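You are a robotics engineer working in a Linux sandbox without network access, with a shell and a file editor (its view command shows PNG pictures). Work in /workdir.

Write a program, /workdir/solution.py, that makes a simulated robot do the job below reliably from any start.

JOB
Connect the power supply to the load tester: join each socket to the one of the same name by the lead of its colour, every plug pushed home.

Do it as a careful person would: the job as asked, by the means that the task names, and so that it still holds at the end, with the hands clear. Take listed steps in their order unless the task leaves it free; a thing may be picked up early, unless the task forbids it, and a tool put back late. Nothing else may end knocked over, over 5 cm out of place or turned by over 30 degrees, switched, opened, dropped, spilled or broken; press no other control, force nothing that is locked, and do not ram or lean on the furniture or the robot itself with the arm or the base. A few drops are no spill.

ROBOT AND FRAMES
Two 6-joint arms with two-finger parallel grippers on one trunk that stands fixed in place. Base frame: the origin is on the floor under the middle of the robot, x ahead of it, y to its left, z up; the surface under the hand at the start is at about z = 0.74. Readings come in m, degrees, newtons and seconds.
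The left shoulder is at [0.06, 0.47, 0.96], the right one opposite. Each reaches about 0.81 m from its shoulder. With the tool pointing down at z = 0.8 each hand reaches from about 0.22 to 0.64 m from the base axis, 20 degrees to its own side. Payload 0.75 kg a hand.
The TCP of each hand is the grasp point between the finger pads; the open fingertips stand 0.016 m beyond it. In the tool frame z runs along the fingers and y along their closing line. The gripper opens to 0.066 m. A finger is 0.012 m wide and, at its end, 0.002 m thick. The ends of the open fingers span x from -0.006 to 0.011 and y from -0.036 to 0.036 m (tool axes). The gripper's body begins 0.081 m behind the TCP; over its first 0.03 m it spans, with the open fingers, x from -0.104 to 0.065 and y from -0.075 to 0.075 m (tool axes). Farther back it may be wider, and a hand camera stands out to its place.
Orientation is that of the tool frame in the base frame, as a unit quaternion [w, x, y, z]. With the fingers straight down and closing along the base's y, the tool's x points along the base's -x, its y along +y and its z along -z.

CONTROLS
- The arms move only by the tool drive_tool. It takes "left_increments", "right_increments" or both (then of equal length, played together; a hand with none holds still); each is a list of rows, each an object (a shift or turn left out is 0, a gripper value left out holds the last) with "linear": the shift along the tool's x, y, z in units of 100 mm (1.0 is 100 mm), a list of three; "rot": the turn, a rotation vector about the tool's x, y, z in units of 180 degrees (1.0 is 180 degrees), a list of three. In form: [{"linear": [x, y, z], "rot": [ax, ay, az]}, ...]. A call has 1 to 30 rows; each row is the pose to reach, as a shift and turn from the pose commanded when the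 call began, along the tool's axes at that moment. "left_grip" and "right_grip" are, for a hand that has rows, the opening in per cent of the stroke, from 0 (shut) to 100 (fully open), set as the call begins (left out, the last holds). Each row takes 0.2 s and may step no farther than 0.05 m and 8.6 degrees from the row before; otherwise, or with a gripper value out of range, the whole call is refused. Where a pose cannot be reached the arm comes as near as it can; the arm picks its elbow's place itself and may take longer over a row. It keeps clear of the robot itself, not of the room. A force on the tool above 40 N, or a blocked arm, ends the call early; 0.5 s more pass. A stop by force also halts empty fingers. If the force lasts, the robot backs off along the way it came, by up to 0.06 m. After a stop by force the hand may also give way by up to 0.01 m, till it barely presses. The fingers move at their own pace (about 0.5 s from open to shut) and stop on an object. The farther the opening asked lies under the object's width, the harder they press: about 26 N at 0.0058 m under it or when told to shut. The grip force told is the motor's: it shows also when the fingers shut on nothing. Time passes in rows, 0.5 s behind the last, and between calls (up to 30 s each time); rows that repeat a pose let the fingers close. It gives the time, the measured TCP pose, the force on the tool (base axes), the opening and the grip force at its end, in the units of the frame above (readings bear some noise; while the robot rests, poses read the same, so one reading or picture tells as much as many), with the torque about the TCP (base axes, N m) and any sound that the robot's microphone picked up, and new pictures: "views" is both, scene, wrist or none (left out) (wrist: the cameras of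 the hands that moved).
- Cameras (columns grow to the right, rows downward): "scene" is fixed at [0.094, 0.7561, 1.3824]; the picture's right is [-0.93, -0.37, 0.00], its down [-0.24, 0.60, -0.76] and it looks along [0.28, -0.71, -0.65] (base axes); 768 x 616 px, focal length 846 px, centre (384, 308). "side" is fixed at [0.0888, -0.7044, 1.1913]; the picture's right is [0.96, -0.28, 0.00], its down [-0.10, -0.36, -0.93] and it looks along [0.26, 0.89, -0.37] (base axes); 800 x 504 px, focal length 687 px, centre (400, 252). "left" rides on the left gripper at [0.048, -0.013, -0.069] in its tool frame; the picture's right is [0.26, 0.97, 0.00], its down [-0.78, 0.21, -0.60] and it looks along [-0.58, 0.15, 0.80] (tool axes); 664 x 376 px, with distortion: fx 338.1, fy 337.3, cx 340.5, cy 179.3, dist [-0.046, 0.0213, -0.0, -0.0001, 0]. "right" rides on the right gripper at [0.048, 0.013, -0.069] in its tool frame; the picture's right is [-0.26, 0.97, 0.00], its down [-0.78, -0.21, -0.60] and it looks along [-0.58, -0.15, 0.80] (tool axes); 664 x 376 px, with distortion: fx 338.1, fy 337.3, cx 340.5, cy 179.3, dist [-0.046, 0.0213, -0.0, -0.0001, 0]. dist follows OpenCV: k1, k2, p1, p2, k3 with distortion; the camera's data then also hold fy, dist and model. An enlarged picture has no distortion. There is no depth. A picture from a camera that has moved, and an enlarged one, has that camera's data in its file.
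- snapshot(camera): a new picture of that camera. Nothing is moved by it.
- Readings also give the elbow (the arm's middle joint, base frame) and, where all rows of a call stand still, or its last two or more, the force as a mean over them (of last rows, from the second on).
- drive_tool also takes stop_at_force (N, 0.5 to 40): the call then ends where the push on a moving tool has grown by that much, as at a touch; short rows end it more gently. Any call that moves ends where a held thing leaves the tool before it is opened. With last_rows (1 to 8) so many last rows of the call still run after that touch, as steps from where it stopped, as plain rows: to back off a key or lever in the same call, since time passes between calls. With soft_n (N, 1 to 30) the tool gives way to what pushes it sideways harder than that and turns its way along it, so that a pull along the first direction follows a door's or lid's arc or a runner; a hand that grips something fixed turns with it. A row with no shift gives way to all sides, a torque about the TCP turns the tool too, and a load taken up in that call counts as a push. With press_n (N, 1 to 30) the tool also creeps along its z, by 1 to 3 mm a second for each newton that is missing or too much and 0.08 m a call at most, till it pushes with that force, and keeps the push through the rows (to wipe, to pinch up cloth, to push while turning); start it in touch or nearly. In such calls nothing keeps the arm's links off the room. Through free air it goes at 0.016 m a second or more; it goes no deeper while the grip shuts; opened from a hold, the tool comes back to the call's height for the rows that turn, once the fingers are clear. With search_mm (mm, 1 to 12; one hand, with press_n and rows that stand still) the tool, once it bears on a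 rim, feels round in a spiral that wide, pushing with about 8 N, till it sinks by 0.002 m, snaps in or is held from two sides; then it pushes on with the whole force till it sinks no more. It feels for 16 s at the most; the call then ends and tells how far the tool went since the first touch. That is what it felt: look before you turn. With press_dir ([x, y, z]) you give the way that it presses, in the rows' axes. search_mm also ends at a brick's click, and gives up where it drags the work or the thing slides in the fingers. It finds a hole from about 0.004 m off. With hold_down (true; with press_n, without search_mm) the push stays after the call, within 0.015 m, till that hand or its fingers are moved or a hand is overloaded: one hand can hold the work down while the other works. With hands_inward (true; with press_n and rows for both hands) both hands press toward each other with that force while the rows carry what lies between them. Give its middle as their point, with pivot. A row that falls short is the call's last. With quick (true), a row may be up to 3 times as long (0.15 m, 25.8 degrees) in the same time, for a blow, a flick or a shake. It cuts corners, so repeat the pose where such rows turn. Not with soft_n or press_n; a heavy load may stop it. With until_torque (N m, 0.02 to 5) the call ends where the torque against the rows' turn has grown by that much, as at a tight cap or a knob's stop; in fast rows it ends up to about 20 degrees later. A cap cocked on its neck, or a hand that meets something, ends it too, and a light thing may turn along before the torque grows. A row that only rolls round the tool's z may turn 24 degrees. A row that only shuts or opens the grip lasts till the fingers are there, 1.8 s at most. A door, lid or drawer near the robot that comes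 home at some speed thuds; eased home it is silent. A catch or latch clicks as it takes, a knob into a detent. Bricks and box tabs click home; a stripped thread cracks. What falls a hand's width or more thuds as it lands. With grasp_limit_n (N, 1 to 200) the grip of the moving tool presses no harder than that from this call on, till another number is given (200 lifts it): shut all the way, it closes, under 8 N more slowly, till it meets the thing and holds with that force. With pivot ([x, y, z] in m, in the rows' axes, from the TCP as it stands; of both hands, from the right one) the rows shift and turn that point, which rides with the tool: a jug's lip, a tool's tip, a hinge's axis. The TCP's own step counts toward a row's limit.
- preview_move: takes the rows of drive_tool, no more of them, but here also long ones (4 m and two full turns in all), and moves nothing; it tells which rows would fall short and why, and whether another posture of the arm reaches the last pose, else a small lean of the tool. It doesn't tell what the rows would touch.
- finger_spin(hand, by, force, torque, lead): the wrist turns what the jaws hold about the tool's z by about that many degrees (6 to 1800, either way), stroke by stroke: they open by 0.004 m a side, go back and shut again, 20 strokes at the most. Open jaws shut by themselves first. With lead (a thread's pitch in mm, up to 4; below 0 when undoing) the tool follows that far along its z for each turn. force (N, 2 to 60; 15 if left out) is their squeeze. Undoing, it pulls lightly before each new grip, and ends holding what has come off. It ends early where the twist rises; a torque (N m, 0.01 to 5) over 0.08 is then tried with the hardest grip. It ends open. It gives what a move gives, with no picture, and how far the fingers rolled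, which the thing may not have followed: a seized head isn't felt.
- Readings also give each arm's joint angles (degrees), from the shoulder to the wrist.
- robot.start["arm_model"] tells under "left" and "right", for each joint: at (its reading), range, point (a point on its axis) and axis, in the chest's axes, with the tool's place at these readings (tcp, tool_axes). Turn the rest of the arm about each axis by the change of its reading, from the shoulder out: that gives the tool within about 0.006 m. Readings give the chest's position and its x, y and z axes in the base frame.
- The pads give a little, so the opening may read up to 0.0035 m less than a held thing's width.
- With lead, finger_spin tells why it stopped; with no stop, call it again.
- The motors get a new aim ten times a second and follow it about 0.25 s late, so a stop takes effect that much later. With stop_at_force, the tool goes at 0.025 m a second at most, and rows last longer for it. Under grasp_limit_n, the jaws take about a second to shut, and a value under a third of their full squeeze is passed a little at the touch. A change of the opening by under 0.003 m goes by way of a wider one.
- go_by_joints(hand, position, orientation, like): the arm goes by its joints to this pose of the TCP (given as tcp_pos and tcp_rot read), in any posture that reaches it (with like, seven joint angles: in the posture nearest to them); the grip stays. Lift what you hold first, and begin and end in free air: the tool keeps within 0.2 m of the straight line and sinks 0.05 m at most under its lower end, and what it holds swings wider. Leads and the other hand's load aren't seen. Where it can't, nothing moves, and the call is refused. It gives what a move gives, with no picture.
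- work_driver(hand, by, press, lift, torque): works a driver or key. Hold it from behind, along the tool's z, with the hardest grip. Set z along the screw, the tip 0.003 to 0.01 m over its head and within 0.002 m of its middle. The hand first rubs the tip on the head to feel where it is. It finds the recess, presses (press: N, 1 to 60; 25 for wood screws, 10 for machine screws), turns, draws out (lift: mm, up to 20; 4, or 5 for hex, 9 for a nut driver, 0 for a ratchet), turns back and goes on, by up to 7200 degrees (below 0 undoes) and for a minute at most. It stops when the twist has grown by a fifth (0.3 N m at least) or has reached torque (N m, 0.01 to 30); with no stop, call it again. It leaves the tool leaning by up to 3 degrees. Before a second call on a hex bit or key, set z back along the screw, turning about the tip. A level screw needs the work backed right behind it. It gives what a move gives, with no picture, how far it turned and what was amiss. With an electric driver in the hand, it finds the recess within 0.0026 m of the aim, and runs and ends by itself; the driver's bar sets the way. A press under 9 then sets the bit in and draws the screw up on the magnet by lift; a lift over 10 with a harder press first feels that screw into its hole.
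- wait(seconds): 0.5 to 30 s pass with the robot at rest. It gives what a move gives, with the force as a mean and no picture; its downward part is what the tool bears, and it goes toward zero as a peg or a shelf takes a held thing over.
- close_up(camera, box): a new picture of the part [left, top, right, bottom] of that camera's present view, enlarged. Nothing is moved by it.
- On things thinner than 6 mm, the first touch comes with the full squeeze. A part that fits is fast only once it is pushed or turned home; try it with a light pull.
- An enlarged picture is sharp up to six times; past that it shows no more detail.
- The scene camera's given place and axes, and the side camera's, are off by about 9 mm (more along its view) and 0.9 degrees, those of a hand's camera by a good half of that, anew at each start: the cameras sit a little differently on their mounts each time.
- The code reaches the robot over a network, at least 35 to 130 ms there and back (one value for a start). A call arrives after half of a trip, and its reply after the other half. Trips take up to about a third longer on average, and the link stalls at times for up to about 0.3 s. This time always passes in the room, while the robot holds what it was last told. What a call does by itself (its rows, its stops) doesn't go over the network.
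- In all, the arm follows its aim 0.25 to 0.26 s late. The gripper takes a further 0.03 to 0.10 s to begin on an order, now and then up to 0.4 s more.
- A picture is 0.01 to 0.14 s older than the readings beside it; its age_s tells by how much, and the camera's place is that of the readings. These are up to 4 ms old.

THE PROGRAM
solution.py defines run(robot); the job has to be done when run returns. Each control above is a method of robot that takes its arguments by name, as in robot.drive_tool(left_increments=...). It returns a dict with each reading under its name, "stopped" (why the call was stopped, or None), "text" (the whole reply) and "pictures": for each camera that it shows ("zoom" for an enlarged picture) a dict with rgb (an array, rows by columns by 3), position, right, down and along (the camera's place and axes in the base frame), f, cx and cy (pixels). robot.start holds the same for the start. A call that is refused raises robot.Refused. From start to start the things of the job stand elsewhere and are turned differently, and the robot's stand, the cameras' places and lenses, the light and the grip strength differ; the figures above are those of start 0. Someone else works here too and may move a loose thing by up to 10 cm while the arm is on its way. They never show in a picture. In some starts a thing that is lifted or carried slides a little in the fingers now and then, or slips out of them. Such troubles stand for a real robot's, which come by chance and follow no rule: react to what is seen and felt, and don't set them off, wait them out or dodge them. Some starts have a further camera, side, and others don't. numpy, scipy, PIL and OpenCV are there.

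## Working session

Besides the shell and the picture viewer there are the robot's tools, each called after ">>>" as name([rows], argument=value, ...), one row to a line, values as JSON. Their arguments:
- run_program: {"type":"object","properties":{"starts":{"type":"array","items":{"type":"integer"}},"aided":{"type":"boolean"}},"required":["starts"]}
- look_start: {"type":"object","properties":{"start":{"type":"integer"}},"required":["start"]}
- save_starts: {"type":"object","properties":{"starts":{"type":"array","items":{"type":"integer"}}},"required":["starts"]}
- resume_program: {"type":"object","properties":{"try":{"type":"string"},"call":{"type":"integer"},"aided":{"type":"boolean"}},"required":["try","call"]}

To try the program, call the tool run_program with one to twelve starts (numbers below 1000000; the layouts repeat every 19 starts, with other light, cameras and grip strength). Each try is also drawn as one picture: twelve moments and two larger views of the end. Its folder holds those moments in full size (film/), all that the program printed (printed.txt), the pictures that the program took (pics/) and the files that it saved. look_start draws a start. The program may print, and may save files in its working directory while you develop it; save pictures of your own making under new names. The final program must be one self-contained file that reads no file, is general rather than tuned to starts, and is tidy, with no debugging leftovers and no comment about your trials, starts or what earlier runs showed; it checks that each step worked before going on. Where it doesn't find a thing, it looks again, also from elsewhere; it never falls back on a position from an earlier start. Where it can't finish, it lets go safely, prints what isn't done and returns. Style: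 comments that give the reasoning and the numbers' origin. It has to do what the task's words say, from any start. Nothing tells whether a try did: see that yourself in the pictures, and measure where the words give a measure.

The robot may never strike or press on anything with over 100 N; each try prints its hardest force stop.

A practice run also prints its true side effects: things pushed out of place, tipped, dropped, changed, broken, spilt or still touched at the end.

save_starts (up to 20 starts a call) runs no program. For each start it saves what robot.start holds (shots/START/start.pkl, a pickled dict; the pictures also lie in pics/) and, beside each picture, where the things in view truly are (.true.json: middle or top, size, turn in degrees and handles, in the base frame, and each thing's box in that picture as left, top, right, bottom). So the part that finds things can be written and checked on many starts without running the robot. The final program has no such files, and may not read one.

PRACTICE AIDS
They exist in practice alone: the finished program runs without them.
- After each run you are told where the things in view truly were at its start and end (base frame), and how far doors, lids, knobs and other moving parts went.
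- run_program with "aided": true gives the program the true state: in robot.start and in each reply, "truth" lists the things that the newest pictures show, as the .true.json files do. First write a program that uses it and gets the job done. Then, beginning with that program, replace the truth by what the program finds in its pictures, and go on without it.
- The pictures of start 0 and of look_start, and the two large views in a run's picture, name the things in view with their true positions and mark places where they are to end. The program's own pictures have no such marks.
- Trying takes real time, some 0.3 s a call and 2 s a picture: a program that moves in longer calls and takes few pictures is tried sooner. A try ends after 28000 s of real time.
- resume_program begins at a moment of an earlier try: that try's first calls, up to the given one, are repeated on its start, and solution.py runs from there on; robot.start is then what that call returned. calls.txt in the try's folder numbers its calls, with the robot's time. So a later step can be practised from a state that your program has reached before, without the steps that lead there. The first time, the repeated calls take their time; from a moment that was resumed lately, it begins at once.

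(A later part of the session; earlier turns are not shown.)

```bash
cd /workdir; cat dev/p7.py
```

```text
# ---------------------------------------------------------------- looking

class Eyes:
    """What the hands' cameras find out. The fixed cameras are too far off to be of use."""

    def __init__(self, rig, bench):
        self.rig, self.bench, self.arms = rig, bench, rig.arms
        self.pile, self.lifted = (), ()  # the Leads as last seen, and those of them that have been lifted since

    def look_at(self, targets, R, distance, opening=STROKE):
        """Take a picture of each arm's target, with the tool turned as R has it for that arm.
        The target shows just beyond the fingertips. What is out of reach is left out."""
        goals = {}
        for arm, target in targets.items():
            eye = arm.mount[:3, 3]
            sight = eye + unit(np.array([9, 0, 25]) * MM - eye) * distance
            goals[arm] = arm.nearest(pose(target - R[arm] @ sight, R[arm]))
        goals = {arm: T for arm, T in goals.items() if arm.margin(T) > -0.5 * DEG}
        idle = {arm: self.bench.aside(arm) for arm in self.arms if len(self.bench.boxes) == 2}
        return list(self.rig.travel({**idle, **goals}, dict.fromkeys(goals, opening), look=goals).values()) if goals else []

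    def face(self, aside, yaw, lean, roll, distance):
        """Each arm looks at its own side's panel."""
        targets = {arm: place(self.bench.boxes[box], (0, aside, 0.035)) for arm, box in zip(self.arms, BOXES)}
        return self.look_at(targets, dict.fromkeys(targets, turned(yaw * DEG, 0, roll * DEG) @ tool_axes(lean * DEG)), distance)

    def calibrate(self):
        """Find the boxes, and learn the arms' errors by seeing them from several sides."""
        rig, bench = self.rig, self.bench
        for arm in self.arms:
            rig.sync(arm)
        first = rig.rest(self.arms, 3, dict.fromkeys(self.arms, STROKE), look=self.arms)
        for arm in self.arms:
            bench.fit_fingers(arm, [first[arm]])
        views, bench.sightings = [], []

        def search(new):
            for view in new:
                views.append(view)
                bench.search(view)

        # Sweep along the far half of what the arms reach, till both boxes have shown.
        for aside in (0, 0.09, -0.09, 0.18, -0.18):
            targets = {arm: (0.49, y + aside, TABLE + 0.03) for arm, y in zip(self.arms, (0.2, -0.07))}
            search(self.look_at(targets, dict.fromkeys(targets, tool_axes(28 * DEG)), 0.28))
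            if len(bench.boxes) == 2:
                break
        else:
            raise Setback('the supply and the tester are not both in sight')
        for stance in ((0, 0, 15, 0, 0.22), (0.06, 30, 24, 0, 0.26), (0, 28, 22, 8, 0.22), (0, 25, 36, -10, 0.19),
                       (0, -5, 30, 0, 0.19), (0, -25, 36, 10, 0.21), (-0.06, -28, 20, -8, 0.25)):
            search(self.face(*stance))
        # Seeing the other arm's box too ties the two arms' frames together. The right arm has the farther to go.
        for arm, box, inner, yaw, distance in zip(self.arms, ('tester', 'supply'), (0.045, -0.015), (-20, 42), (0.26, 0.3)):
            search(self.look_at({arm: place(bench.boxes[box], (0, inner, 0.035))}, {arm: turned(yaw * DEG) @ tool_axes(35 * DEG)}, distance))
        for arm in self.arms:
            bench.fit_fingers(arm, [first[arm]] + [view for view in views if view.arm is arm])
        bench.adjust()
        print('sightings', collections.Counter((arm.hand, box) for arm, _, box, _ in bench.sightings), file=LOG)  # dev
        # With the errors roughly known, panels that were only partly in view count as well.
        bench.sightings = []
        for view, box in itertools.product(views, BOXES):
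            bench.sight(view, box)
        bench.adjust()
        print('sightings', collections.Counter((arm.hand, box) for arm, _, box, _ in bench.sightings), np.sort(bench.misfits)[-4:], file=LOG)  # dev
        print('boxes', *(np.r_[T[:3, 3] / MM, heading(T) / DEG] for T in bench.boxes.values()), file=LOG)  # dev

    def screen(self, view, margin=1.0):
        """Mask the fingers, the boxes and the plugs that are home. Gives the camera's pose."""
        camera = view.arm.camera(view)
        view.screens = view.fingers(margin) + self.bench.cases(camera) + self.bench.seated(camera, 1.5 * margin)
        return camera

    def plugs_in(self, view, colour, near=None):
        """The loose plugs in a view as (worth, pose); with `near`, only those about that pose."""
        camera, found = self.screen(view), []

        def wanted(point):
            return 0.1 < point[0] < 0.7 and (near is None or norm(point - near[:3, 3]) < 0.04)

        for fit in find_plugs(view, camera, colour, TABLE, wanted, near):
            whole = len(Plug(colour).edges(inverse(fit.T)[:3, 3]).points)
            print('  plug', view.arm.hand, colour, (camera @ fit.T)[:3, 3] / MM, round(fit.likeness, 2), fit.found, fit.expected, whole, file=LOG)  # dev
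            if fit.likeness > 0.55 and fit.share > 0.5 and fit.found > 0.4 * whole:
                found.append((fit.likeness + fit.found / whole - norm(fit.T[:3, 3]), camera @ fit.T))
        return found

    def overview(self, aside):
        """Three pictures a hand. Between them they leave nothing hidden behind the fingers."""
        views, sides = [], dict(zip(self.arms, (1, -1)))
        for depth, apart, lean, yaw, opening in ((0.28, 0.16, -18, -15, STROKE), (0.24, 0.24, -18, 0, STROKE), (0.24, 0.2, 0, -15, 0)):
            targets = {arm: (self.bench.wall - depth, self.bench.middle + aside + side * apart, TABLE) for arm, side in sides.items()}
            views += self.look_at(targets, {arm: turned(side * yaw * DEG) @ tool_axes(lean * DEG) for arm, side in sides.items()},
                                  0.31, opening)
        return views

    def survey(self):
        """Look the table over. Gives the leads that aren't fully plugged in, from the bottom up."""
        bench, views = self.bench, []
        sighted = {colour: [] for colour in COLOURS if bench.open_ends(colour)}

        def search(new):
            views.extend(new)
            for view, colour in itertools.product(new, sighted):
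                sighted[colour] += self.plugs_in(view, colour)

        def loose(colour):
            """The clearest plugs that one cable can join."""
            plugs = [bench.home(colour, end) for end in (0, 1) if (colour, end) in bench.plugged]
            for _, T in sorted(sighted[colour], key=lambda item: -item[0]):
                if len(plugs) < 2 and all(0.025 < norm(T[:3, 3] - other[:3, 3]) < CABLE + 0.07 for other in plugs):
                    plugs.append(T)
            return plugs

        def pile():
            for view in views:
                self.screen(view, 2.0)
            chart = Chart(views, (0.14, bench.middle - 0.45), (0.46, 0.9))
            self.chart = chart  # dev
            leads = {colour: chart.lead(colour, loose(colour)[::-1], bench.open_ends(colour)) for colour in filter(loose, sighted)}
            # The lead that was lifted has come to lie on the rest, but for those that rode along on it.
            order = sorted((lead for lead in self.pile if lead.colour in leads), key=lambda lead: (
                lead not in self.lifted and lead.strayed(leads[lead.colour]), lead in self.lifted))
            return chart.piled(leads.values(), [lead.colour for lead in order])

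        for aside in (0, 0.08, -0.08):
            search(self.overview(aside))
            if all(map(loose, sighted)):
                break
        leads = pile()
        unseen = [(self.arms[end], lead.plugs[end]) for lead in leads for end in (0, 1) if not lead.found[end]]
        for arm, T in unseen:
            search(self.look_at({arm: T[:3, 3]}, {arm: tool_axes(-12 * DEG)}, 0.22))
        self.pile, self.lifted = pile() if unseen else leads, ()
        return self.pile

    def refit(self, view, hold):
        """Move a Hold to where its plug or cable shows now. Tells whether it does show."""
        station, before = hold.station, hold.T
        if station.on_plug:
            found = self.plugs_in(view, hold.colour, hold.T)
            if found:
                hold.T = max(found, key=lambda item: item[0])[1] @ inverse(station.plug)
            print('refit', view.arm.hand, len(found), step_to(before, hold.T) / U, file=LOG)  # dev
            return bool(found)
        along, across = np.arange(-24, 25, 2) * MM, np.arange(-25, 25.1, 0.5) * MM
        grid = np.stack(np.meshgrid(along, across, [1.5 * RADIUS], indexing='ij'), -1)[:, :, 0]
        X = place(inverse(self.screen(view)) @ hold.T, grid)
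        tint = colour_scores(sample(view.rgb, view.project(X)))[..., COLOURS.index(hold.colour)] * view.shows(X)
        whole = np.abs(tint.sum(1) * 0.5 * MM - 2.2 * RADIUS) < RADIUS
        if whole.sum() >= 8:
            slope, offset = np.polyfit(along[whole], tint[whole] @ across / tint[whole].sum(1), 1)
            hold.T = hold.T @ pose((0, offset, 0), turned(np.arctan(slope)))
        print('refit cable', view.arm.hand, whole.sum(), np.median(tint.sum(1)) / 2, step_to(before, hold.T) / U, file=LOG)  # dev
        return whole.sum() >= 8

    def see_grip(self, view, hold):
        """Measure how a held plug sits. It can only slide and tip between the fingers; if it
        isn't where it was, it has done so, and the search is widened."""
        arm, plug = view.arm, Plug(hold.colour)
        view.screens, prior, best = view.fingers(0.0), inverse(arm.mount) @ hold.grip, None
        for wide in (1, 3):
            spread = np.diag([2 * MM * wide, 0.3 * MM, 1.5 * MM * wide, 0.7 * DEG, 3 * DEG * wide, 0.7 * DEG]) ** 2
            fit = fit_edges(view, plug, prior, prior, spread, (8, 5, 3, 1.5, 0.8, 0.5)[-3 - wide:])
            best = fit if best is None or fit.found > 1.2 * best.found else best
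            if best.share > 0.7:
                break
        print('held', arm.hand, best.found, best.expected, step_to(prior, best.T) / U, 'tip', place(inverse(arm.mount @ best.T), TIP) / MM, 'lean', round(np.arctan2(*(arm.mount @ best.T)[[2, 0], 0] * (1, -1)) / DEG, 1), file=LOG)  # dev
        SHOWN.append((view, [best]))  # dev
        if best.share > 0.45:
            hold.grip = arm.mount @ best.T
        view.screens = view.fingers(1.0) + [(part, inverse(best.T), 0.6) for part in plug.parts]

    def see_socket(self, view, hold):
        """The held plug's socket, as this picture shows it beside that plug."""
        self.see_grip(view, hold)
        view.screens += self.bench.seated(view.arm.camera(view), 1.2)
        box = list(BOXES)[hold.end]
        panel, fit = self.bench.sight(view, box)
        print('socket', fit.found, fit.expected, step_to(self.bench.boxes[box], panel) / U, file=LOG)  # dev
        SHOWN[-1][1].append(fit)  # dev
        return panel @ pose(socket_at(box, hold.colour))

    def see_gap(self, view, camera, plug):
        """How far a plug stands out of its socket, as (gap, edge points found); None if it isn't
        there. Its edges can't be told from the frame's next to the panel, so those are masked.
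        A plug has play to turn about its nose, and its cable draws it towards the other box."""
        bench, (colour, end) = self.bench, plug
        view.screens = view.fingers(1.0) + bench.cases(camera, 2.5) + bench.seated(camera, 1.0, bench.plugged - {plug})
        home, lever = inverse(camera) @ bench.home(*plug), pose((NOSE, 0, 0))
        spread = carried(inverse(lever)) @ spread_of((3, 0.6, 0.3), (0.5, 0.5, 4)) @ carried(inverse(lever)).T
        guesses = [home @ lever @ pose((-out * MM, 0, 0), turned((1 - 2 * end) * yaw * DEG)) @ inverse(lever)
                   for out, yaw in ((0, 0), (2, 9), (6, 0))]
        fit = max((fit_edges(view, Plug(colour), T, T, spread, (4, 2, 1.2, 0.7)) for T in guesses), key=lambda fit: fit.found)
        # An empty frame has edges of that colour too, but doesn't fill the plug's top with it.
        top = place(fit.T, np.array(list(itertools.product((-10, -6, -2), (-3, 0, 3), [6]))) * MM)
        tint = colour_scores(sample(view.rgb, view.project(top)[None]))[0, :, COLOURS.index(colour)] * view.shows(top)
        SHOWN[-1][1].append(fit)  # dev
        print('inspect', plug, fit.found, fit.expected, round(float(tint.mean()), 2), step_to(home, fit.T) / U, file=LOG)  # dev
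        if 'REPLAY' in globals(): SEEN.append((plug, fit.found, fit.share, tint.mean(), inverse(home) @ fit.T))  # dev
        if fit.share > 0.45 and fit.found > 20 and tint.mean() > 0.75:
            # The rounded rear edge makes a plug look 0.8 mm longer. Askew, it stands on one corner.
            off = inverse(home) @ fit.T
            return max(-off[0, 3] - 0.8 * MM, WIDTH[colour] / 2 * MM * abs(off[1, 0])), fit.found
        return None

    def inspect(self, plugs):
        """How far each of these plugs stands out of its socket. One that shows there from none
        of four sides is left out."""
        bench, seen = self.bench, collections.defaultdict(list)
        for count, (aside, yaw) in enumerate(((0, 18), (0, -18), (0.05, 0), (-0.05, 0))):
            if count >= 2 and all(plug in seen for plug in plugs):
                break
            for view in self.face(aside, yaw, 22, 0, 0.23):
                camera, end = view.arm.camera(view), self.arms.index(view.arm)
                box = list(BOXES)[end]
                view.screens = view.fingers(1.0) + bench.seated(camera, 1.2, bench.plugged | plugs)
                panel, fit = bench.sight(view, box)
                SHOWN.append((view, [fit]))  # dev
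                for plug in sorted(plugs):
                    sighting = plug[1] == end and self.see_gap(view, bench.boxes[box] @ inverse(panel) @ camera, plug)
                    if sighting:
                        seen[plug].append(sighting)
        return {plug: np.average(np.array(found)[:, 0], weights=np.array(found)[:, 1]) for plug, found in seen.items()}


# ---------------------------------------------------------------- handling

# A held plug meets its socket best when aimed 2 mm high and 0.4 mm to the arm's own side, as the
# wrist gives way at the touch. The socket's chamfer takes about 1.5 mm; after a miss the aim
# goes round by that much.
AIMS = np.array([(0, 0), (0, 1), (1, 0.5), (-1, 0.5), (0, -1.2), (1.5, 1.5), (-1.5, -0.5)]) + (0.4, 2.0)
# Sideways pushes, in N, that rock a plug past the edges it catches on.
ROCKING = 2.5 * np.array([(1, 0), (1, 1), (-1, 1), (-1, -1), (1, -1), (0, 0)])


class Hands:
    """Taking up, carrying, laying down and plugging in."""

    def __init__(self, rig, bench, eyes):
        self.rig, self.bench, self.eyes = rig, bench, eyes

    @property
    def holds(self):
        return [arm.hold for arm in self.rig.arms if arm.hold]

    def check(self):
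        """Each hand has to read the width of what it holds, less what the pads give."""
        for hold in self.holds:
            if not -4.5 * MM < hold.arm.opening - hold.station.width < 1.5 * MM:
                raise Setback(f'the {hold.arm.hand} hand has no proper hold on the {hold.colour} lead')

    def take(self, holds):
        """Grasp a lead. Two looks on the way down make up for the arms' errors, and show
        whether it has been moved meanwhile."""
        rig, arms = self.rig, [hold.arm for hold in holds]

        def backed(distance):
            return {hold.arm: hold.backed(distance) for hold in holds}

        # Wide fingers hide less of the plug, but there isn't always room for them.
        wide = {hold.arm: max(opening for opening in hold.opening + np.array([0, 7, 14]) * MM if opening == hold.opening
                              or cramp(hold.arm, self.bench, hold.backed(0.018), opening) < HOPELESS) for hold in holds}
        views = rig.travel({**{arm: self.bench.aside(arm) for arm in rig.arms}, **backed(0.045)}, wide, look=arms)
        far = [self.eyes.refit(views[hold.arm], hold) for hold in holds]
        views = rig.drive(backed(0.018), 12, 1, look=arms)
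        near = [self.eyes.refit(views[hold.arm], hold) for hold in holds]
        if not np.logical_or(far, near).all():
            raise Setback(f'the {holds[0].colour} lead is not where it was')
        rig.drive(backed(0.015), 6, 1, {hold.arm: hold.opening for hold in holds})
        rig.settle(backed(0.015), 1.5)
        on_plugs = {hold.arm: hold.backed(0) for hold in holds if hold.station.on_plug}
        rig.drive(backed(0), 5, 1, touching=len(on_plugs) < len(holds))
        rig.settle(on_plugs, 1.2)
        for hold in holds:
            print('down', hold.arm.hand, step_to(hold.backed(0), hold.arm.tool) / U, place(hold.arm.tool, TIP) / MM, hold.arm.force, file=LOG)  # dev
            hold.arm.hold = hold
        rig.rest(arms, 3, dict.fromkeys(arms, 0))
        for hold in holds:
            # The fingers centre the plug and square it up; the rest is as it lay.
            step = step_to(hold.grip, inverse(hold.arm.tool) @ hold.T @ hold.station.plug)
            hold.grip = stepped(hold.grip, step * (1, 0, 1, 0, 1, 0))
            print('shut', hold.arm.hand, round(hold.arm.opening / MM, 1), step / U, file=LOG)  # dev
        self.check()

    def carry(self, *legs, pace=20, touching=False, look=()):
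        """Take the held plugs through the legs, each a pose for either end of the lead."""
        routes = {hold.arm: [hold.carrying(leg[hold.end]) for leg in legs] for hold in self.holds}
        views = self.rig.drive(routes, pace, 1, look=look, touching=touching)
        self.check()
        return views

    def plugs(self):
        """Where the held plugs are; an end that isn't held is given the other's pose."""
        return [self.holds[0].plug, self.holds[-1].plug]

    def let_go(self, holds, room=0.0):
        """Open, and draw the fingers back the way they came."""
        arms = [hold.arm for hold in holds]
        self.rig.rest(arms, 3, {hold.arm: max(hold.opening, hold.arm.opening + 5 * MM) + room for hold in holds})
        for arm in arms:
            arm.hold = None
        self.rig.drive({arm: arm.tool @ pose((0, 0, -0.045)) for arm in arms}, 12)

    def lay_down(self, spot):
        """Lower the lead, from above that spot, and let go."""
        self.carry(lifted(spot.plugs, 0.012, 4 * MM), pace=12, touching=True)
        self.carry(lifted(spot.plugs, 0, 2 * MM), pace=4, touching=True)
        self.let_go(self.holds, 4 * MM)

    def plug_in(self, hold):
        """Steer a plug by sight to just before its socket, then push till its latch snaps."""
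        rig, arm, mating = self.rig, hold.arm, Mating(self, hold)
        for y, z in AIMS * (1 - 2 * rig.arms.index(arm), 1):
            for gap in (18, 8):
                mating.socket = self.eyes.see_socket(rig.drive({arm: mating.at(-gap, y, z)}, 5, 1, look=[arm])[arm], hold)
                print('nose', mating.nose, file=LOG)  # dev
                self.check()
                if cramp(arm, self.bench, hold.carrying(self.bench.home(hold.colour, hold.end)), hold.station.width) >= HOPELESS:
                    raise Setback(f'the {hold.colour} plug has slid in the fingers')
            for gap in (4.5, 1.8):
                rig.drive({arm: mating.at(-gap, y, z)}, 2, 1)
            print('try', hold.colour, hold.end, y, z, mating.nose, file=LOG)  # dev
            if mating.press(y, z):
                print('HOME', hold.colour, hold.end, arm.hand, y, z, mating.nose, file=LOG)  # dev
                return self.let_go([hold])
            mating.push([mating.nose - (back, 0, 0) for back in (1, 2.5, 4)], [(-1, 0, 0)] * 3)
            rig.drive({arm: mating.at(-14, y, z)}, 4, touching=True)
        raise Setback(f'the {hold.colour} plug does not go in')

    def push_home(self, hold):
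        """Push on a plug that already sits in its socket."""
        mating = Mating(self, hold)
        mating.press(*mating.nose[1:], mating.nose[0])
        self.let_go([hold])


class Mating:
    """A held plug at its socket. Points are those of its nose, in mm from the socket's mouth."""

    def __init__(self, hands, hold):
        self.hands, self.hold, self.rig = hands, hold, hands.rig
        self.socket = hands.bench.home(hold.colour, hold.end) @ pose((HOME, 0, 0))

    @property
    def nose(self):
        return place(inverse(self.socket) @ self.hold.plug, (NOSE, 0, 0)) / MM

    def at(self, *point):
        """The tool's pose that has the nose at this point."""
        return self.hold.carrying(self.socket @ pose(np.array(point) * MM - (NOSE, 0, 0)))

    @property
    def latched(self):
        return 'snap' in self.rig.heard

    def push(self, points, forces):
        """One row for each point, with the fingertips pushing by these forces, in N."""
        arm = self.hold.arm
        try:
            self.rig.send({arm: arm.commands([self.at(*point) for point in points], np.array(forces, float) @ self.socket[:3, :3].T)})
        finally:
            # The robot may call itself blocked at the very snap; that plug is not to be drawn back.
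            if self.latched:
                self.hands.bench.plugged.add((self.hold.colour, self.hold.end))
        print('push', np.array(forces[-1]), self.nose, arm.force, self.latched, file=LOG)  # dev
        self.hands.check()

    def press(self, y, z, depth=0.0):
        """Touch, and push harder step by step as long as the plug goes in. Tells whether its latch
        snapped. The nose reads below 0.3 mm on the rim and 4 mm where the latch begins."""
        force = 7
        self.rig.heard.discard('snap')
        self.push([(depth + x, y, z) for x in (-0.5, 0, 0.3, 0.5, 0.5)], [(share * force, 0, 0) for share in (0, 0.2, 0.6, 1, 1)])
        depths = [self.nose[0]]
        while not self.latched and force < 29:
            force += 2
            self.push([self.nose + (1.2 if depths[-1] < 1 else 2.5, 0, 0)] * len(ROCKING), [(force, *way) for way in ROCKING])
            depths.append(self.nose[0])
            if depths[-1] < 0.3 or len(depths) > 3 and depths[-1] < min(4, depths[-3] + 0.3):
                break
        if self.latched:
            # The snap relieves the arm, so push once more, up to the stop.
            force += 3
            self.push([self.nose + (1, 0, 0)] * 3, [(force, 0, 0)] * 3)
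        # Ease off: the sprung arm would jump once it is free.
        self.push([self.nose] * 5, [(force * share, 0, 0) for share in (0.7, 0.4, 0.2, 0, 0)])
        return self.latched
```

```bash
cd /workdir; cat dev/p4.py
```

```text
# ---------------------------------------------------------------- the arms

STROKE = 66 * MM
TIP = np.array([3.3, 0, 16]) * MM  # the middle between the fingertips, in the tool frame
# N m per radian, measured by leaning each joint on a seated plug. The waist is so soft
# that a push commanded straight ahead would mostly go sideways.
STIFFNESS = np.array([75, 450, 400, 55, 115, 10])
# The edge of the robot's own deck, as near as its check against itself lets a hand come.
DECK_X, DECK_Z = 0.177, 0.838
OVER = 0.105  # a height that clears the supply, the tallest thing here, by 2 cm


def read_pose(reply, hand):
    w, *xyz = reply[hand + '_tcp_rot']
    return pose(reply[hand + '_tcp_pos'], Rotation.from_quat([*xyz, w]).as_matrix())


class Arm:
    """Where one hand truly is, and what to command to bring it somewhere.

    The joints read some degrees off and the camera sits some millimetres off; `errors` and
    `mount` hold what the pictures have told of that. A joint also rests short of its command:
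    by `sag`, and by `slack` against the way it last went. Both are learnt from each move."""

    def __init__(self, hand, start):
        self.hand = hand
        self.chain = Chain(start['arm_model'][hand], np.array(start['chest position']))
        self.errors = np.zeros(12)  # six joint offsets, and a step at the flange
        self.told = inverse(read_pose(start, hand)) @ View(start['pictures'][hand]).read
        self.mount, self.pictures = self.told, 1
        # First guesses, from a staircase of small commands; the shoulder carries the most.
        self.sag = np.array([0, 1.0, 0.4, 0, 0, 0]) * DEG
        self.slack = np.array([0.2, 0.75, 0.45, 0.2, 0.2, 0.15]) * DEG
        self.doubt = np.tile(np.diag([0.3 * DEG, 0.15 * DEG]) ** 2, (6, 1, 1))
        self.way = np.zeros(6)
        self.berth = 0.0  # by how much more than usual its commands keep off the deck
        self.hold = None  # the Hold that it has on a lead
        self.note(start)
        self.lose_command()

    def note(self, reply):
        self.read = read_pose(reply, self.hand)
        q = self.chain.joints(self.read)
        self.q = np.array(reply[self.hand + '_joint angles'])[self.chain.real] * DEG if q is None else q
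        self.opening = reply[self.hand + '_width']
        self.force = np.array(reply.get(self.hand + '_mean force', reply[self.hand + '_force']))

    def lose_command(self):
        """The robot has changed the command by itself: take it to be where the arm rests."""
        self.command, self.known = self.chain.forward(self.q - self.sag), False
        self.doubt[:, 0, 0] += self.slack ** 2

    def tool_at(self, q):
        return stepped(self.chain.forward(q + self.errors[:6]), self.errors[6:])

    @property
    def tool(self):
        return self.tool_at(self.q)

    def joints_for(self, T):
        q = self.chain.joints(T @ inverse(stepped(np.eye(4), self.errors[6:])))
        return None if q is None else q - self.errors[:6]

    def margin(self, T, last_too=True):
        q = self.joints_for(T)
        return -1.0 if q is None else self.chain.margin(q * (1, 1, 1, 1, 1, last_too))

    def nearest(self, T):
        """The pose itself or, if it lies too far out, the first in reach on the way to the shoulder."""
        inward = unit((self.chain.shoulder - T[:3, 3]) * (1, 1, 0))
        poses = (shifted(T, far * inward) for far in np.arange(0, 0.08, 2 * MM))
        return next((near for near in poses if self.margin(near, False) > -0.5 * DEG), T)

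    def raised(self, T):
        """The pose high enough for the hand to pass over the boxes and the leads."""
        lowest = place(T, hand_points(STROKE))[:, 2].min()
        return self.nearest(shifted(T, max(TABLE + OVER - lowest, 0) * UP))

    def off_deck(self, T):
        """A command moved ahead or up, whichever is less, so that the robot won't cut it short."""
        X = place(T, hand_points(round(self.opening, 3)))
        deep = (DECK_X, DECK_Z) - X[:, ::2] + self.berth
        ahead, up = deep[(deep > 0).all(1)].max(0, initial=0)
        return shifted(T, (ahead, 0, 0) if ahead < up else (0, 0, up))

    def commands(self, poses, pushes=None):
        """The commands that lead the tool through these poses, each just beyond the slack,
        and that make the fingertips push with these forces. No joint is sent against its end."""
        last, commands = self.q, []
        for T, push in zip(poses, np.zeros((len(poses), 3)) if pushes is None else pushes):
            q = self.joints_for(T)
            if q is None:
                raise Setback(f'the {self.hand} arm cannot reach')
            q = np.clip(last + wrap(q - last), *(self.chain.limits + (2.5 * DEG, -2.5 * DEG)).T)
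            self.way = np.clip(self.way + (q - last) / (0.03 * DEG), -1, 1)
            axes, points = self.chain.hinges(q)
            strain = np.cross(axes, place(T, TIP) - points) @ push / STIFFNESS
            commands.append(self.off_deck(self.chain.forward(q - self.sag + self.way * self.slack + strain)))
            last = q
        return commands

    def learn(self, before):
        """A Kalman step for each joint's sag and slack. Rest places scatter by about 0.15
        degrees, more after a long move, and the sag changes with the posture."""
        asked = self.chain.joints(self.command)
        if asked is None:
            return
        # A surprise of more than 0.6 degrees rather means that something is in the way.
        surprise = np.clip(self.q - asked - self.sag + self.way * self.slack, -0.6 * DEG, 0.6 * DEG)
        for j, moved in enumerate(np.abs(self.q - before)):
            doubt = self.doubt[j] + np.diag([0.04 * DEG + 0.01 * moved, 0.02 * DEG]) ** 2
            h = np.array([1, -self.way[j]])
            gain = doubt @ h / (h @ doubt @ h + ((0.1 if j < 3 else 0.3) * DEG + 0.01 * moved) ** 2)
            self.sag[j] += gain[0] * surprise[j]
            self.slack[j] = np.clip(self.slack[j] + gain[1] * surprise[j], 0, 2 * DEG)
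            self.doubt[j] = doubt - np.outer(gain, h @ doubt)

    def view(self, picture):
        """A picture of this hand's camera, with the joint angles at which it was taken."""
        view = View(picture)
        self.pictures += 1
        self.told = between(self.told, inverse(self.read) @ view.read, 1 / self.pictures)
        q = self.chain.joints(view.read @ inverse(self.told))
        view.arm, view.q, view.opening = self, self.q if q is None else q, self.opening
        view.screens = view.fingers(1.0)
        return view

    def camera(self, view):
        return self.tool_at(view.q) @ self.mount

    def levers(self, q, T):
        """How the pose T, as seen from the hand, steps with each of the arm's errors."""
        axes, points = self.chain.hinges(q + self.errors[:6])
        joints = carried(T) @ np.c_[np.cross(points, axes), axes].T
        return -np.c_[joints, carried(inverse(self.tool_at(q)) @ T)]


class Setback(Exception):
    """A step didn't work out; the job goes on from a fresh look."""


def subdivided(starts, routes, pace, turning):
    """Each arm's route in equally many rows of at most `pace` mm and `turning` degrees."""
    routes = {arm: np.reshape(route, (-1, 4, 4)) for arm, route in routes.items()}
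    rows = {arm: [starts[arm]] for arm in routes}
    for leg in range(max(map(len, routes.values()))):
        ends = {arm: (rows[arm][-1], route[min(leg, len(route) - 1)]) for arm, route in routes.items()}
        steps = [step_to(*pair) for pair in ends.values()]
        count = 1 + int(max(max(norm(s[:3]) / MM / pace, norm(s[3:]) / DEG / turning) for s in steps))
        for arm, pair in ends.items():
            rows[arm] += [between(*pair, k / count) for k in range(1, count + 1)]
    return {arm: poses[1:] for arm, poses in rows.items()}


class Rig:
    """Moves the arms through true poses."""

    def __init__(self, robot):
        self.robot = robot
        self.arms = [Arm(hand, robot.start) for hand in HANDS]
        self.reply = robot.start
        self.heard = set()  # a latch snaps as it takes, and pops when it is pulled out

    def note(self, reply):
        self.reply = reply
        self.heard |= {sound for sound in ('snap', 'pop') if sound in str(reply.get('heard'))}
        for arm in self.arms:
            arm.note(reply)

    def sync(self, arm):
        """Rows count from the commanded pose, which a move by the joints sets outright."""
        if arm.known:
            return
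        x, y, z, w = Rotation.from_matrix(arm.command[:3, :3]).as_quat()
        try:
            self.note(self.robot.go_by_joints(hand=arm.hand, position=arm.command[:3, 3].tolist(), orientation=[w, x, y, z]))
            arm.known = not self.reply['stopped']
        except self.robot.Refused:
            pass

    def send(self, commands, openings=None, look=()):
        """Send commanded poses, 30 rows a call, within the limits of 50 mm and 8.6 degrees a row."""
        commands = subdivided({arm: arm.command for arm in commands}, commands, 48, 8.3)
        total = len(next(iter(commands.values())))
        for first in range(0, total, 30):
            order = {'views': 'wrist' if len(look) == len(commands) and first + 30 >= total else 'none'}
            for arm, poses in commands.items():
                steps = [step_to(arm.command, T) for T in poses[first:first + 30]]
                order[arm.hand + '_increments'] = [
                    {'linear': (s[:3] * 10).tolist(), 'rot': (s[3:] / np.pi).tolist()} for s in steps]
                if openings and arm in openings:
                    order[arm.hand + '_grip'] = float(np.clip(100 * openings[arm] / STROKE, 0, 100))
            try:
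                self.note(self.robot.drive_tool(**order))
            except self.robot.Refused as refusal:
                raise Setback(f'a move was refused: {refusal}')
            short = [key for key, value in self.reply.items() if isinstance(value, str) and value.startswith('row ')]
            if self.reply['stopped'] or short:
                for arm in self.arms:
                    arm.lose_command()
                    arm.berth += 4 * MM * any(arm.hand in key and 'body' in self.reply[key] for key in short)
                raise Setback(self.reply['stopped'] or short[0])
            for arm, poses in commands.items():
                arm.command = poses[first:first + 30][-1]

    def drive(self, routes, pace=30, pause=0, openings=None, look=(), touching=False):
        """Take the arms to a pose each, or through lists of poses, together, `pace` mm a row, and `pause` rows
        more. Gives new Views from the arms in `look`. `touching` says that something may hold
        an arm back, so that nothing is to be learnt from where it rests."""
        before = {arm: arm.q for arm in routes}
        rows = subdivided({arm: arm.tool for arm in routes}, routes, pace, min(7, pace / 2))
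        self.send({arm: arm.commands([arm.nearest(T) for T in poses + poses[-1:] * pause]) for arm, poses in rows.items()},
                  openings, look)
        if not touching:
            for arm in routes:
                arm.learn(before[arm])
        return self.views(look)

    def travel(self, goals, openings=None, look=()):
        """Take empty hands up, across and down. Across they go evenly in their joints, which
        keeps them in reach and turns each wrist the way round that is open to it."""
        ups = {arm: arm.raised(arm.tool) for arm in goals}
        low = {arm: T for arm, T in ups.items() if T[2, 3] > arm.tool[2, 3] + 0.01}
        if low:
            self.drive(low, pace=25)
        for arm in goals:
            self.sync(arm)
        ends = {arm: (arm.q, arm.joints_for(arm.raised(T))) for arm, T in goals.items()}
        if any(q is None for _, q in ends.values()):
            raise Setback('a place is out of reach')
        count = 1 + int(max(np.abs(last - first).max() for first, last in ends.values()) / (4.5 * DEG))
        routes = {arm: [arm.raised(arm.tool_at(q)) for q in np.linspace(*ends[arm], count + 1)[1:]] + [T]
                  for arm, T in goals.items()}
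        return self.drive(routes, 36, 1, openings, look)

    def views(self, arms):
        pictures = self.reply.get('pictures') or {}
        return {arm: arm.view(pictures.get(arm.hand) or self.robot.snapshot(camera=arm.hand)['pictures'][arm.hand])
                for arm in arms}

    def rest(self, arms, rows=1, openings=None, look=()):
        """Hold the commands, to work the fingers or to take pictures of a still scene."""
        self.send({arm: [arm.command] * rows for arm in arms}, openings, look)
        return self.views(look)

    def settle(self, goals, tolerance):
        """Correct, twice at most, till the fingertips are within `tolerance` mm of their goals."""
        for _ in range(2):
            off = {arm: T for arm, T in goals.items() if norm(place(arm.tool, TIP) - place(T, TIP)) > tolerance * MM}
            if off:
                self.drive(off, pace=6, pause=1)


# ---------------------------------------------------------------- the bench

# Play in the gears scatters each joint by about this much between pictures.
PLAY = np.array([0.04, 0.04, 0.04, 0.1, 0.1, 0.1]) * DEG


class Bench:
    """The boxes' poses and the arms' errors, adjusted together to all sightings of the panels."""

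    def __init__(self, arms):
        self.arms, self.panels = arms, {box: Panel(box) for box in BOXES}
        self.boxes, self.sightings = {}, []
        self.plugged = set()  # (colour, end) of each plug that is home

    def fit_fingers(self, arm, views):
        """The camera's true place on the hand, from the outlines of the open fingers."""
        prior, spread = inverse(arm.told), spread_of(6, 0.4)
        for view in views:
            view.screens = []
        fits = [fit_edges(view, Fingers(view.opening), prior, prior, spread, (12, 8, 5, 3, 1.5, 0.7)) for view in views]
        best = max(fits, key=lambda fit: fit.found).T
        fits = [fit_edges(view, Fingers(view.opening), best, prior, spread, (1.5, 0.7)) for view in views]
        fits = [fit for fit in fits if fit.share > 0.4]
        stiffness = np.linalg.inv(spread)
        pull = stiffness @ step_to(prior, best) + sum(f.pull + f.information @ step_to(f.T, best) for f in fits)
        arm.mount = inverse(stepped(best, -np.linalg.solve(stiffness + sum(f.information for f in fits), pull)))
        for view in views:
            view.screens = view.fingers(1.0)
        print('mount', arm.hand, len(fits), step_to(arm.told, arm.mount) / U, file=LOG)  # dev
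        return len(fits)

    def search(self, view):
        """Sight the panels by their patterns alone, as long as the arm's errors are unknown."""
        camera = view.arm.camera(view)
        for box in BOXES:
            fit = find_panel(view, camera, box, TABLE)
            if fit and fit.share > 0.45:
                self.boxes.setdefault(box, pose(place(camera, fit.T[:3, 3]) * (1, 1, 0) + TABLE * UP))
                self.sightings.append((view.arm, view.q, box, fit))

    def sight(self, view, box):
        """Fit a panel where it is expected. Gives its pose as the arm's model has to take it
        at this posture, and the Fit."""
        camera = view.arm.camera(view)
        levers = view.arm.levers(view.q, self.boxes[box])[:, :6]
        spread = levers @ np.diag((2 * PLAY) ** 2) @ levers.T + spread_of(0.5, 0.05)
        expected = inverse(camera) @ self.boxes[box]
        fit = fit_edges(view, self.panels[box], expected, expected, spread, (3, 1.5, 0.7))
        if fit.share < 0.9:
            # At full stretch an arm may be half a centimetre off its model.
            wide = fit_edges(view, self.panels[box], expected, expected, 4 * spread + spread_of(2, 0.2), (8, 5, 3, 1.5, 0.7))
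            fit = wide if wide.found > 1.05 * fit.found + 2 else fit
        if fit.found < 12 or fit.share < 0.35:
            return self.boxes[box], fit
        self.sightings.append((view.arm, view.q, box, fit))
        return camera @ fit.T, fit

    def adjust(self):
        """Gauss-Newton over twelve errors an arm and a box's x, y, z and yaw."""
        # The wrist joints read degrees off, the big ones tenths; the boxes stand on the table.
        arm_spread = np.r_[np.array([0.3, 0.5, 0.5, 3, 3, 3]) * DEG, np.array([1.5, 1, 2.5]) * MM, np.full(3, 0.4 * DEG)]
        stiffness = 1 / np.r_[np.tile(arm_spread, 2), np.tile([1, 1, 0.7 * MM, 3 * DEG], 2)] ** 2
        for round_ in range(6):
            off = np.zeros(32)
            off[:24] = np.concatenate([arm.errors for arm in self.arms])
            for box, T in self.boxes.items():
                off[24 + 4 * list(BOXES).index(box):][:4] = 0, 0, T[2, 3] - TABLE, heading(T)
            curvature, slope = np.diag(stiffness), stiffness * off
            self.misfits = []  # dev
            for arm, q, box, fit in self.sightings:
                levers = arm.levers(q, self.boxes[box])
                J = np.zeros((6, 32))
                J[:, 12 * self.arms.index(arm):][:, :12] = levers
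                J[[0, 1, 2, 5], 24 + 4 * list(BOXES).index(box) + np.arange(4)] = 1
                play = levers[:, :6] @ np.diag(PLAY ** 2) @ levers[:, :6].T + spread_of(0.15, 0.05)
                soften = np.linalg.inv(np.eye(6) + fit.information @ play)
                step = step_to(fit.T, inverse(arm.tool_at(q) @ arm.mount) @ self.boxes[box])
                information, pull = soften @ fit.information, soften @ (fit.pull + fit.information @ step)
                misfit = step @ information @ step
                weight = 1 / (1 + misfit / (25 if round_ > 2 else 2500))
                self.misfits.append(misfit)  # dev
                curvature, slope = curvature + weight * J.T @ information @ J, slope + weight * J.T @ pull
            change = -np.linalg.solve(curvature, slope)
            for k, arm in enumerate(self.arms):
                arm.errors = arm.errors + change[12 * k:][:12]
            for box, T in self.boxes.items():
                x, y, z, yaw = change[24 + 4 * list(BOXES).index(box):][:4]
                self.boxes[box] = stepped(T, np.array([x, y, z, 0, 0, yaw]))

    @property
    def wall(self):
        """How far ahead the panels stand."""
        return min(T[0, 3] for T in self.boxes.values())

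    @property
    def middle(self):
        return np.mean([T[1, 3] for T in self.boxes.values()])

    def aside(self, arm):
        """Where an idle hand waits: high up, beyond the outer side of its own box."""
        box, side = (('supply', 1), ('tester', -1))[self.arms.index(arm)]
        y = self.boxes[box][1, 3] + side * (BOXES[box][1] / 2 * MM + 0.1)
        return pose((self.wall - 0.19, y, TABLE + 0.2), tool_axes(0))

    def open_ends(self, colour):
        return tuple(end for end in (0, 1) if (colour, end) not in self.plugged)

    def home(self, colour, end, gap=None):
        """A plug's pose in its socket, or with its nose `gap` before it."""
        box = list(BOXES)[end]
        return self.boxes[box] @ pose(socket_at(box, colour) - (HOME if gap is None else NOSE + gap, 0, 0))

    def cases(self, camera, margin=0.0):
        """The boxes, as screens of a View."""
        return [(self.panels[box].case, inverse(T) @ camera, margin) for box, T in self.boxes.items()]

    def seated(self, camera, margin, plugs=None):
        """The plugs that are home, as screens of a View."""
        return [(part, inverse(self.home(*plug)) @ camera, margin)
                for plug in (self.plugged if plugs is None else plugs) for part in Plug(plug[0]).parts]

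    def room(self, points):
        """How near these points come to either box, or to the lugs at its sides."""
        nearest = np.inf
        for box, T in self.boxes.items():
            half = np.array(BOXES[box]) * MM / 2
            out = np.abs(place(inverse(T), points) - half * (1, 0, 1)) - half - (0, 6 * MM, 0)
            nearest = min(nearest, norm(np.maximum(out, 0)).min())
        return nearest
```

```bash
cd /workdir; cat dev/p5.py; cat dev/t33.py; cat dev/f.sh
```

```text
# ---------------------------------------------------------------- the leads

ARC = np.linspace(0, CABLE, 81)  # a cable is kept as points 5 mm apart


def spaced(line):
    """A line's points, spread evenly, as many as a cable has."""
    arc = np.r_[0, np.cumsum(norm(np.diff(line, axis=0)))]
    return np.stack([np.interp(ARC / CABLE * arc[-1], arc, values) for values in line.T], 1)


def bent(plugs):
    """The springy cable between two plugs, as the cubic curve that has its length. From a
    socket it stands out into the air and droops by about 12 mm."""
    t = np.linspace(0, 1, 41)[:, None]
    blend = np.hstack([(1 - t) ** 3, 3 * t * (1 - t) ** 2, 3 * t ** 2 * (1 - t), t ** 3])
    curves = [blend @ [place(T, (-TAIL - far, 0, 0)) for T, far in zip(np.repeat(plugs, 2, 0), (0, handle, handle, 0))]
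              for handle in np.arange(0.1, 0.3, 0.01)]
    cable = spaced(min(curves, key=lambda curve: abs(norm(np.diff(curve, axis=0)).sum() - CABLE)))
    cable[:, 2] = np.maximum(cable[:, 2] - 12 * MM * np.sin(np.pi * ARC / CABLE), TABLE + RADIUS)
    return cable


def straight(x, y, z=LYING, slack=0.0):
    """The plugs' poses of a lead that lies along the bench with its middle at this place."""
    half = (CABLE - slack) / 2 + TAIL
    return [pose((x, y + side * half, z), turned(side * np.pi / 2)) for side in (1, -1)]


def lifted(plugs, height, slack):
    """The plugs raised, and drawn back towards each other so that the cable doesn't pull."""
    return [shifted(T, height * UP) @ pose((-slack / 2, 0, 0)) for T in plugs]


class Lead:
    """A lead as it lies or would lie. End 0 goes to the supply and end 1 to the tester; `ends`
    are those still to be plugged in. `found` tells which plugs were seen, rather than guessed
    from the cable, and `blur` how far off a shape may be that was only foreseen."""

    def __init__(self, colour, plugs, cable=None, ends=(0, 1), found=(True, True), blur=0.0):
        self.colour, self.plugs, self.ends, self.found, self.blur = colour, plugs, ends, found, blur
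        self.cable = bent(plugs) if cable is None else cable
        half = WIDTH[colour] / 2 - 3
        top = np.array([(x, y, 3.5) for x in np.linspace(-15, 19.5, 7)
                        for y in np.linspace(-half, half, 2 + int(half / 3))]) * MM
        # Balls as thick as the cable, which together make up the lead's upper side.
        self.tops = [place(T, top) for T in plugs]
        self.beads = np.concatenate([self.cable] + self.tops)
        self.tree = cKDTree(self.beads[:, :2])

    @functools.lru_cache(None)
    def crossings(self, other):
        """The numbers of the beads that lie over or under another lead; the cable's come first.
        Side by side they are 6 mm apart, but what seems to touch a plug may as well hide its edge."""
        far, theirs = other.tree.query(self.beads[:, :2], distance_upper_bound=0.03)
        on_plug = np.maximum(np.arange(len(far)), theirs) >= len(ARC)
        return np.flatnonzero(far < 4 * MM + np.maximum(self.blur + other.blur, 4 * MM * on_plug))

    def strayed(self, other):
        """Whether this lead lay elsewhere than another sight of it shows."""
        return other.tree.query(self.cable[:, :2])[0].max() > 0.012

    def inside(self, point):
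        """How deep a point lies in this lead's loop, once plugged in; below 0 outside."""
        loop = np.r_[[place(self.plugs[0], (NOSE, 0, 0))], self.cable[::4], [place(self.plugs[1], (NOSE, 0, 0))]]
        return cv2.pointPolygonTest(np.float32(loop[:, :2] / MM), tuple(point[:2] / MM), True) * MM


class Chart:
    """The table from above, each cell taken from the view that shows it largest."""
    CELL = 2 * MM

    def __init__(self, views, corner, size):
        self.corner = np.array(corner)
        cells = self.corner + np.moveaxis(np.indices(np.int32(np.array(size) / self.CELL)), 0, -1) * self.CELL
        points = np.insert(cells, 2, TABLE + 1.5 * RADIUS, -1)
        best, self.rgb = np.zeros(cells.shape[:2]), np.zeros(points.shape, np.float32)
        for view in views:
            X = place(inverse(view.arm.camera(view)), points)
            worth = view.shows(X) / norm(X) ** 2
            self.rgb[worth > best] = sample(view.rgb, view.project(X))[worth > best]
            best = np.maximum(best, worth)
        self.scores = colour_scores(self.rgb)
        # A cell that no view shows speaks a little for any cable.
        self.scores[best == 0] = 0.3

    def at(self, layer, points):
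        return ndimage.map_coordinates(layer, np.moveaxis((points - self.corner) / self.CELL, -1, 0), order=1)

    def follow(self, colour, plug, other=None):
        """Trace the cable from a plug, keeping the 200 best tracks at each centimetre. Its
        stiffness bridges what is hidden. `other` is the plug where it has to end, if known."""
        layer = cv2.GaussianBlur(self.scores[..., COLOURS.index(colour)], (0, 0), 1.0)
        turns = np.array([0, 2, -2, 5, -5, 9, -9, 15, -15]) * DEG
        tracks = np.array([[place(plug, (-TAIL, y * MM, 0))[:2]] for y in (-2, 0, 2)])
        ways, worth = np.full(3, heading(plug) + np.pi), np.zeros(3)
        for left in np.arange(CABLE - 0.01, -1e-6, -0.01):
            ways = (ways[:, None] + turns).ravel()
            tracks = np.repeat(tracks, len(turns), 0)
            ahead = tracks[:, -1] + 0.01 * np.c_[np.cos(ways), np.sin(ways)]
            worth = (worth[:, None] - (turns / (15 * DEG)) ** 2).ravel() + self.at(layer, ahead)
            rank = worth.copy()
            if other is not None:
                rank -= np.maximum(norm(ahead - place(other, (-TAIL, 0, 0))[:2]) - left - 0.008, 0) / 0.005
            order = np.argsort(-rank)
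            distinct = np.unique(np.c_[ahead / (1.5 * MM), ways / (2 * DEG)].round()[order], axis=0, return_index=True)[1]
            keep = order[np.sort(distinct)[:200]]
            tracks, ways, worth = np.concatenate([tracks, ahead[:, None]], 1)[keep], ways[keep], worth[keep]
        track = tracks[0]
        if other is not None:
            track = track + np.linspace(0, 1, len(track))[:, None] ** 4 * (place(other, (-TAIL, 0, 0))[:2] - track[-1])
        return np.insert(spaced(track), 2, TABLE + RADIUS, 1)

    def lead(self, colour, plugs, ends):
        """The Lead to one or two plugs, of which one that is home comes last. Of two loose
        ends the left one is for the supply, which stands on the left."""
        cable = self.follow(colour, *plugs)
        found = [True, len(plugs) == 2]
        if not found[1]:
            way = unit(cable[-1] - cable[-5])
            plugs = [*plugs, pose((*(cable[-1] + TAIL * way)[:2], LYING), turned(np.arctan2(way[1], way[0])))]
        first = plugs[0][1, 3] < plugs[1][1, 3] if len(ends) == 2 else ends[0] == found[1]
        way = -1 if first else 1
        return Lead(colour, plugs[::way], cable[::way], ends, found[::way])

    def hidden(self, lead, other):
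        """How much of a cable's width is missing where it crosses another lead, 0 to 1.
        The other's colour on one of its plugs counts for more than that."""
        theirs = self.scores[..., COLOURS.index(other.colour)]
        if any((self.at(theirs, lead.tops[end][:, :2]) > 0.6).sum() >= 3 for end in lead.ends if lead.found[end]):
            return 2.0
        across = np.cross(unit(np.gradient(lead.cable, axis=0)), UP)[:, None, :2] * np.arange(-8, 9)[:, None] * MM
        width = self.at(self.scores[..., COLOURS.index(lead.colour)], lead.cable[:, None, :2] + across).sum(1)
        near = other.tree.query(lead.cable[:, :2])[0] < 9 * MM
        return 1 - width[near].min() / max(np.median(width), 1) if near.any() else 0.3

    def piled(self, leads, order):
        """The leads, from the bottom up, as they agree best with their crossings. Where those
        tell little, it goes by the `order` of the colours that was known before."""
        def known(a, b):
            return np.sign(order.index(b.colour) - order.index(a.colour)) if {a.colour, b.colour} <= set(order) else 0

        under = {(a, b): self.hidden(a, b) - self.hidden(b, a) + 0.4 * known(a, b)
                 for a, b in itertools.permutations(leads, 2) if len(a.crossings(b))}
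        return max(itertools.permutations(leads),
                   key=lambda pile: sum(under.get(pair, 0) for pair in itertools.combinations(pile, 2)))
"""t33.py run:cp ... : plan from a checkpoint (survey cached), with each step's cost"""
import sys; A=sys.argv[1:]; sys.argv=['x']; exec(open('/workdir/dev/rp.py').read())
ims=[]
for a in A:
    run,k=a.split(':'); cache=f'/workdir/v/pile_{run}_{k}.pkl'
    if not os.path.exists(cache):
        job,R=load(run,int(k))
        if not job.planner:
            job,R=load(run,sorted(int(f[-7:-4]) for f in glob.glob(f'runs/{run}/cp_*.pkl'))[1]); job.bench.plugged=set()
            R.k=next(n for n,l in ((int(l[1:].split()[0]),l) for l in open(f'runs/{run}/log.txt').read().split('\nLEAD')[0].split('\nboxes')[1].split('\n') if l[:1]=='#'))-1
            job.rig.note(R.full(R.k))
            for arm in job.arms: arm.known=True
        pile=job.eyes.survey(); job.bench.sightings=[]
        _Saver(open(cache,'wb')).dump((job.arms,job.bench,[(l.colour,l.plugs,l.cable,l.ends,l.found) for l in pile],np.uint8(job.eyes.chart.rgb),job.eyes.chart.corner))
    arms,b,pile,rgb,corner=restore(cache,None); pile=tuple(Lead(*l) for l in pile)
    pl=Planner(arms,b); loops=tuple(pl.loops[c] for c in COLOURS if not b.open_ends(c))
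    for rep in range(int(os.environ.get('REP',1))):
        pl.plan=[]; t=time.time(); pl.next_step(pile,loops); cost,plan=pl.last; st=(pile,loops); out=[]
        for c,s in plan:
            x,*st=pl.outcome(*st,c,s); out.append(f"{c[0]}{'>' if s else ''} {x:.1f}")
        print(a,f'{time.time()-t:.0f}s',''.join(l.colour[0] for l in pile),''.join(pl.plugger(c,1).hand[0] for c in COLOURS),f'{cost:.2f}:',', '.join(out),flush=True)
    im=cv2.resize(rgb[::-1,::-1,::-1],None,fx=1.3,fy=1.3); h,w=im.shape[:2]
    px=lambda p:np.int32(np.c_[w-((p[:,1]-corner[1])/0.002+0.5)*1.3,h-((p[:,0]-corner[0])/0.002+0.5)*1.3]*8)
    C=dict(orange=(0,120,255),blue=(255,60,0),red=(0,0,255),yellow=(0,255,255),green=(0,200,0))
    for l in pl.loops.values(): cv2.polylines(im,[px(l.cable)],False,C[l.colour],1,cv2.LINE_AA,3)
    for c,s in plan:
        if s:
            cv2.polylines(im,[px(s.cable)],False,C[c],2,cv2.LINE_AA,3)
            for p in px(s.beads[81:]): cv2.circle(im,tuple(map(int,p)),10,C[c],-1,cv2.LINE_AA,3)
    im=im[10:270,40:560].copy(); cv2.putText(im,f"{a[4:]} {cost:.1f} "+' '.join(c[0]+('>' if s else '') for c,s in plan),(5,15),0,0.5,(0,255,255),1); ims.append(im)
mont(ims,'v/m.jpg',3)
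f () 
{ 
    awk -v a=$2 -v b=$3 '/^#/{k=substr($1,2)+0} k>=a&&k<=b' runs/$1/log.txt | grep -vE "^(  plug|LEAD|#[0-9]+ t=[0-9.None]+ (drive|snaps|go_by)( \[[^]]*\])?( taken: )?$)" | sed 's/array//g; s/  */ /g' | cut -c1-200
}
```

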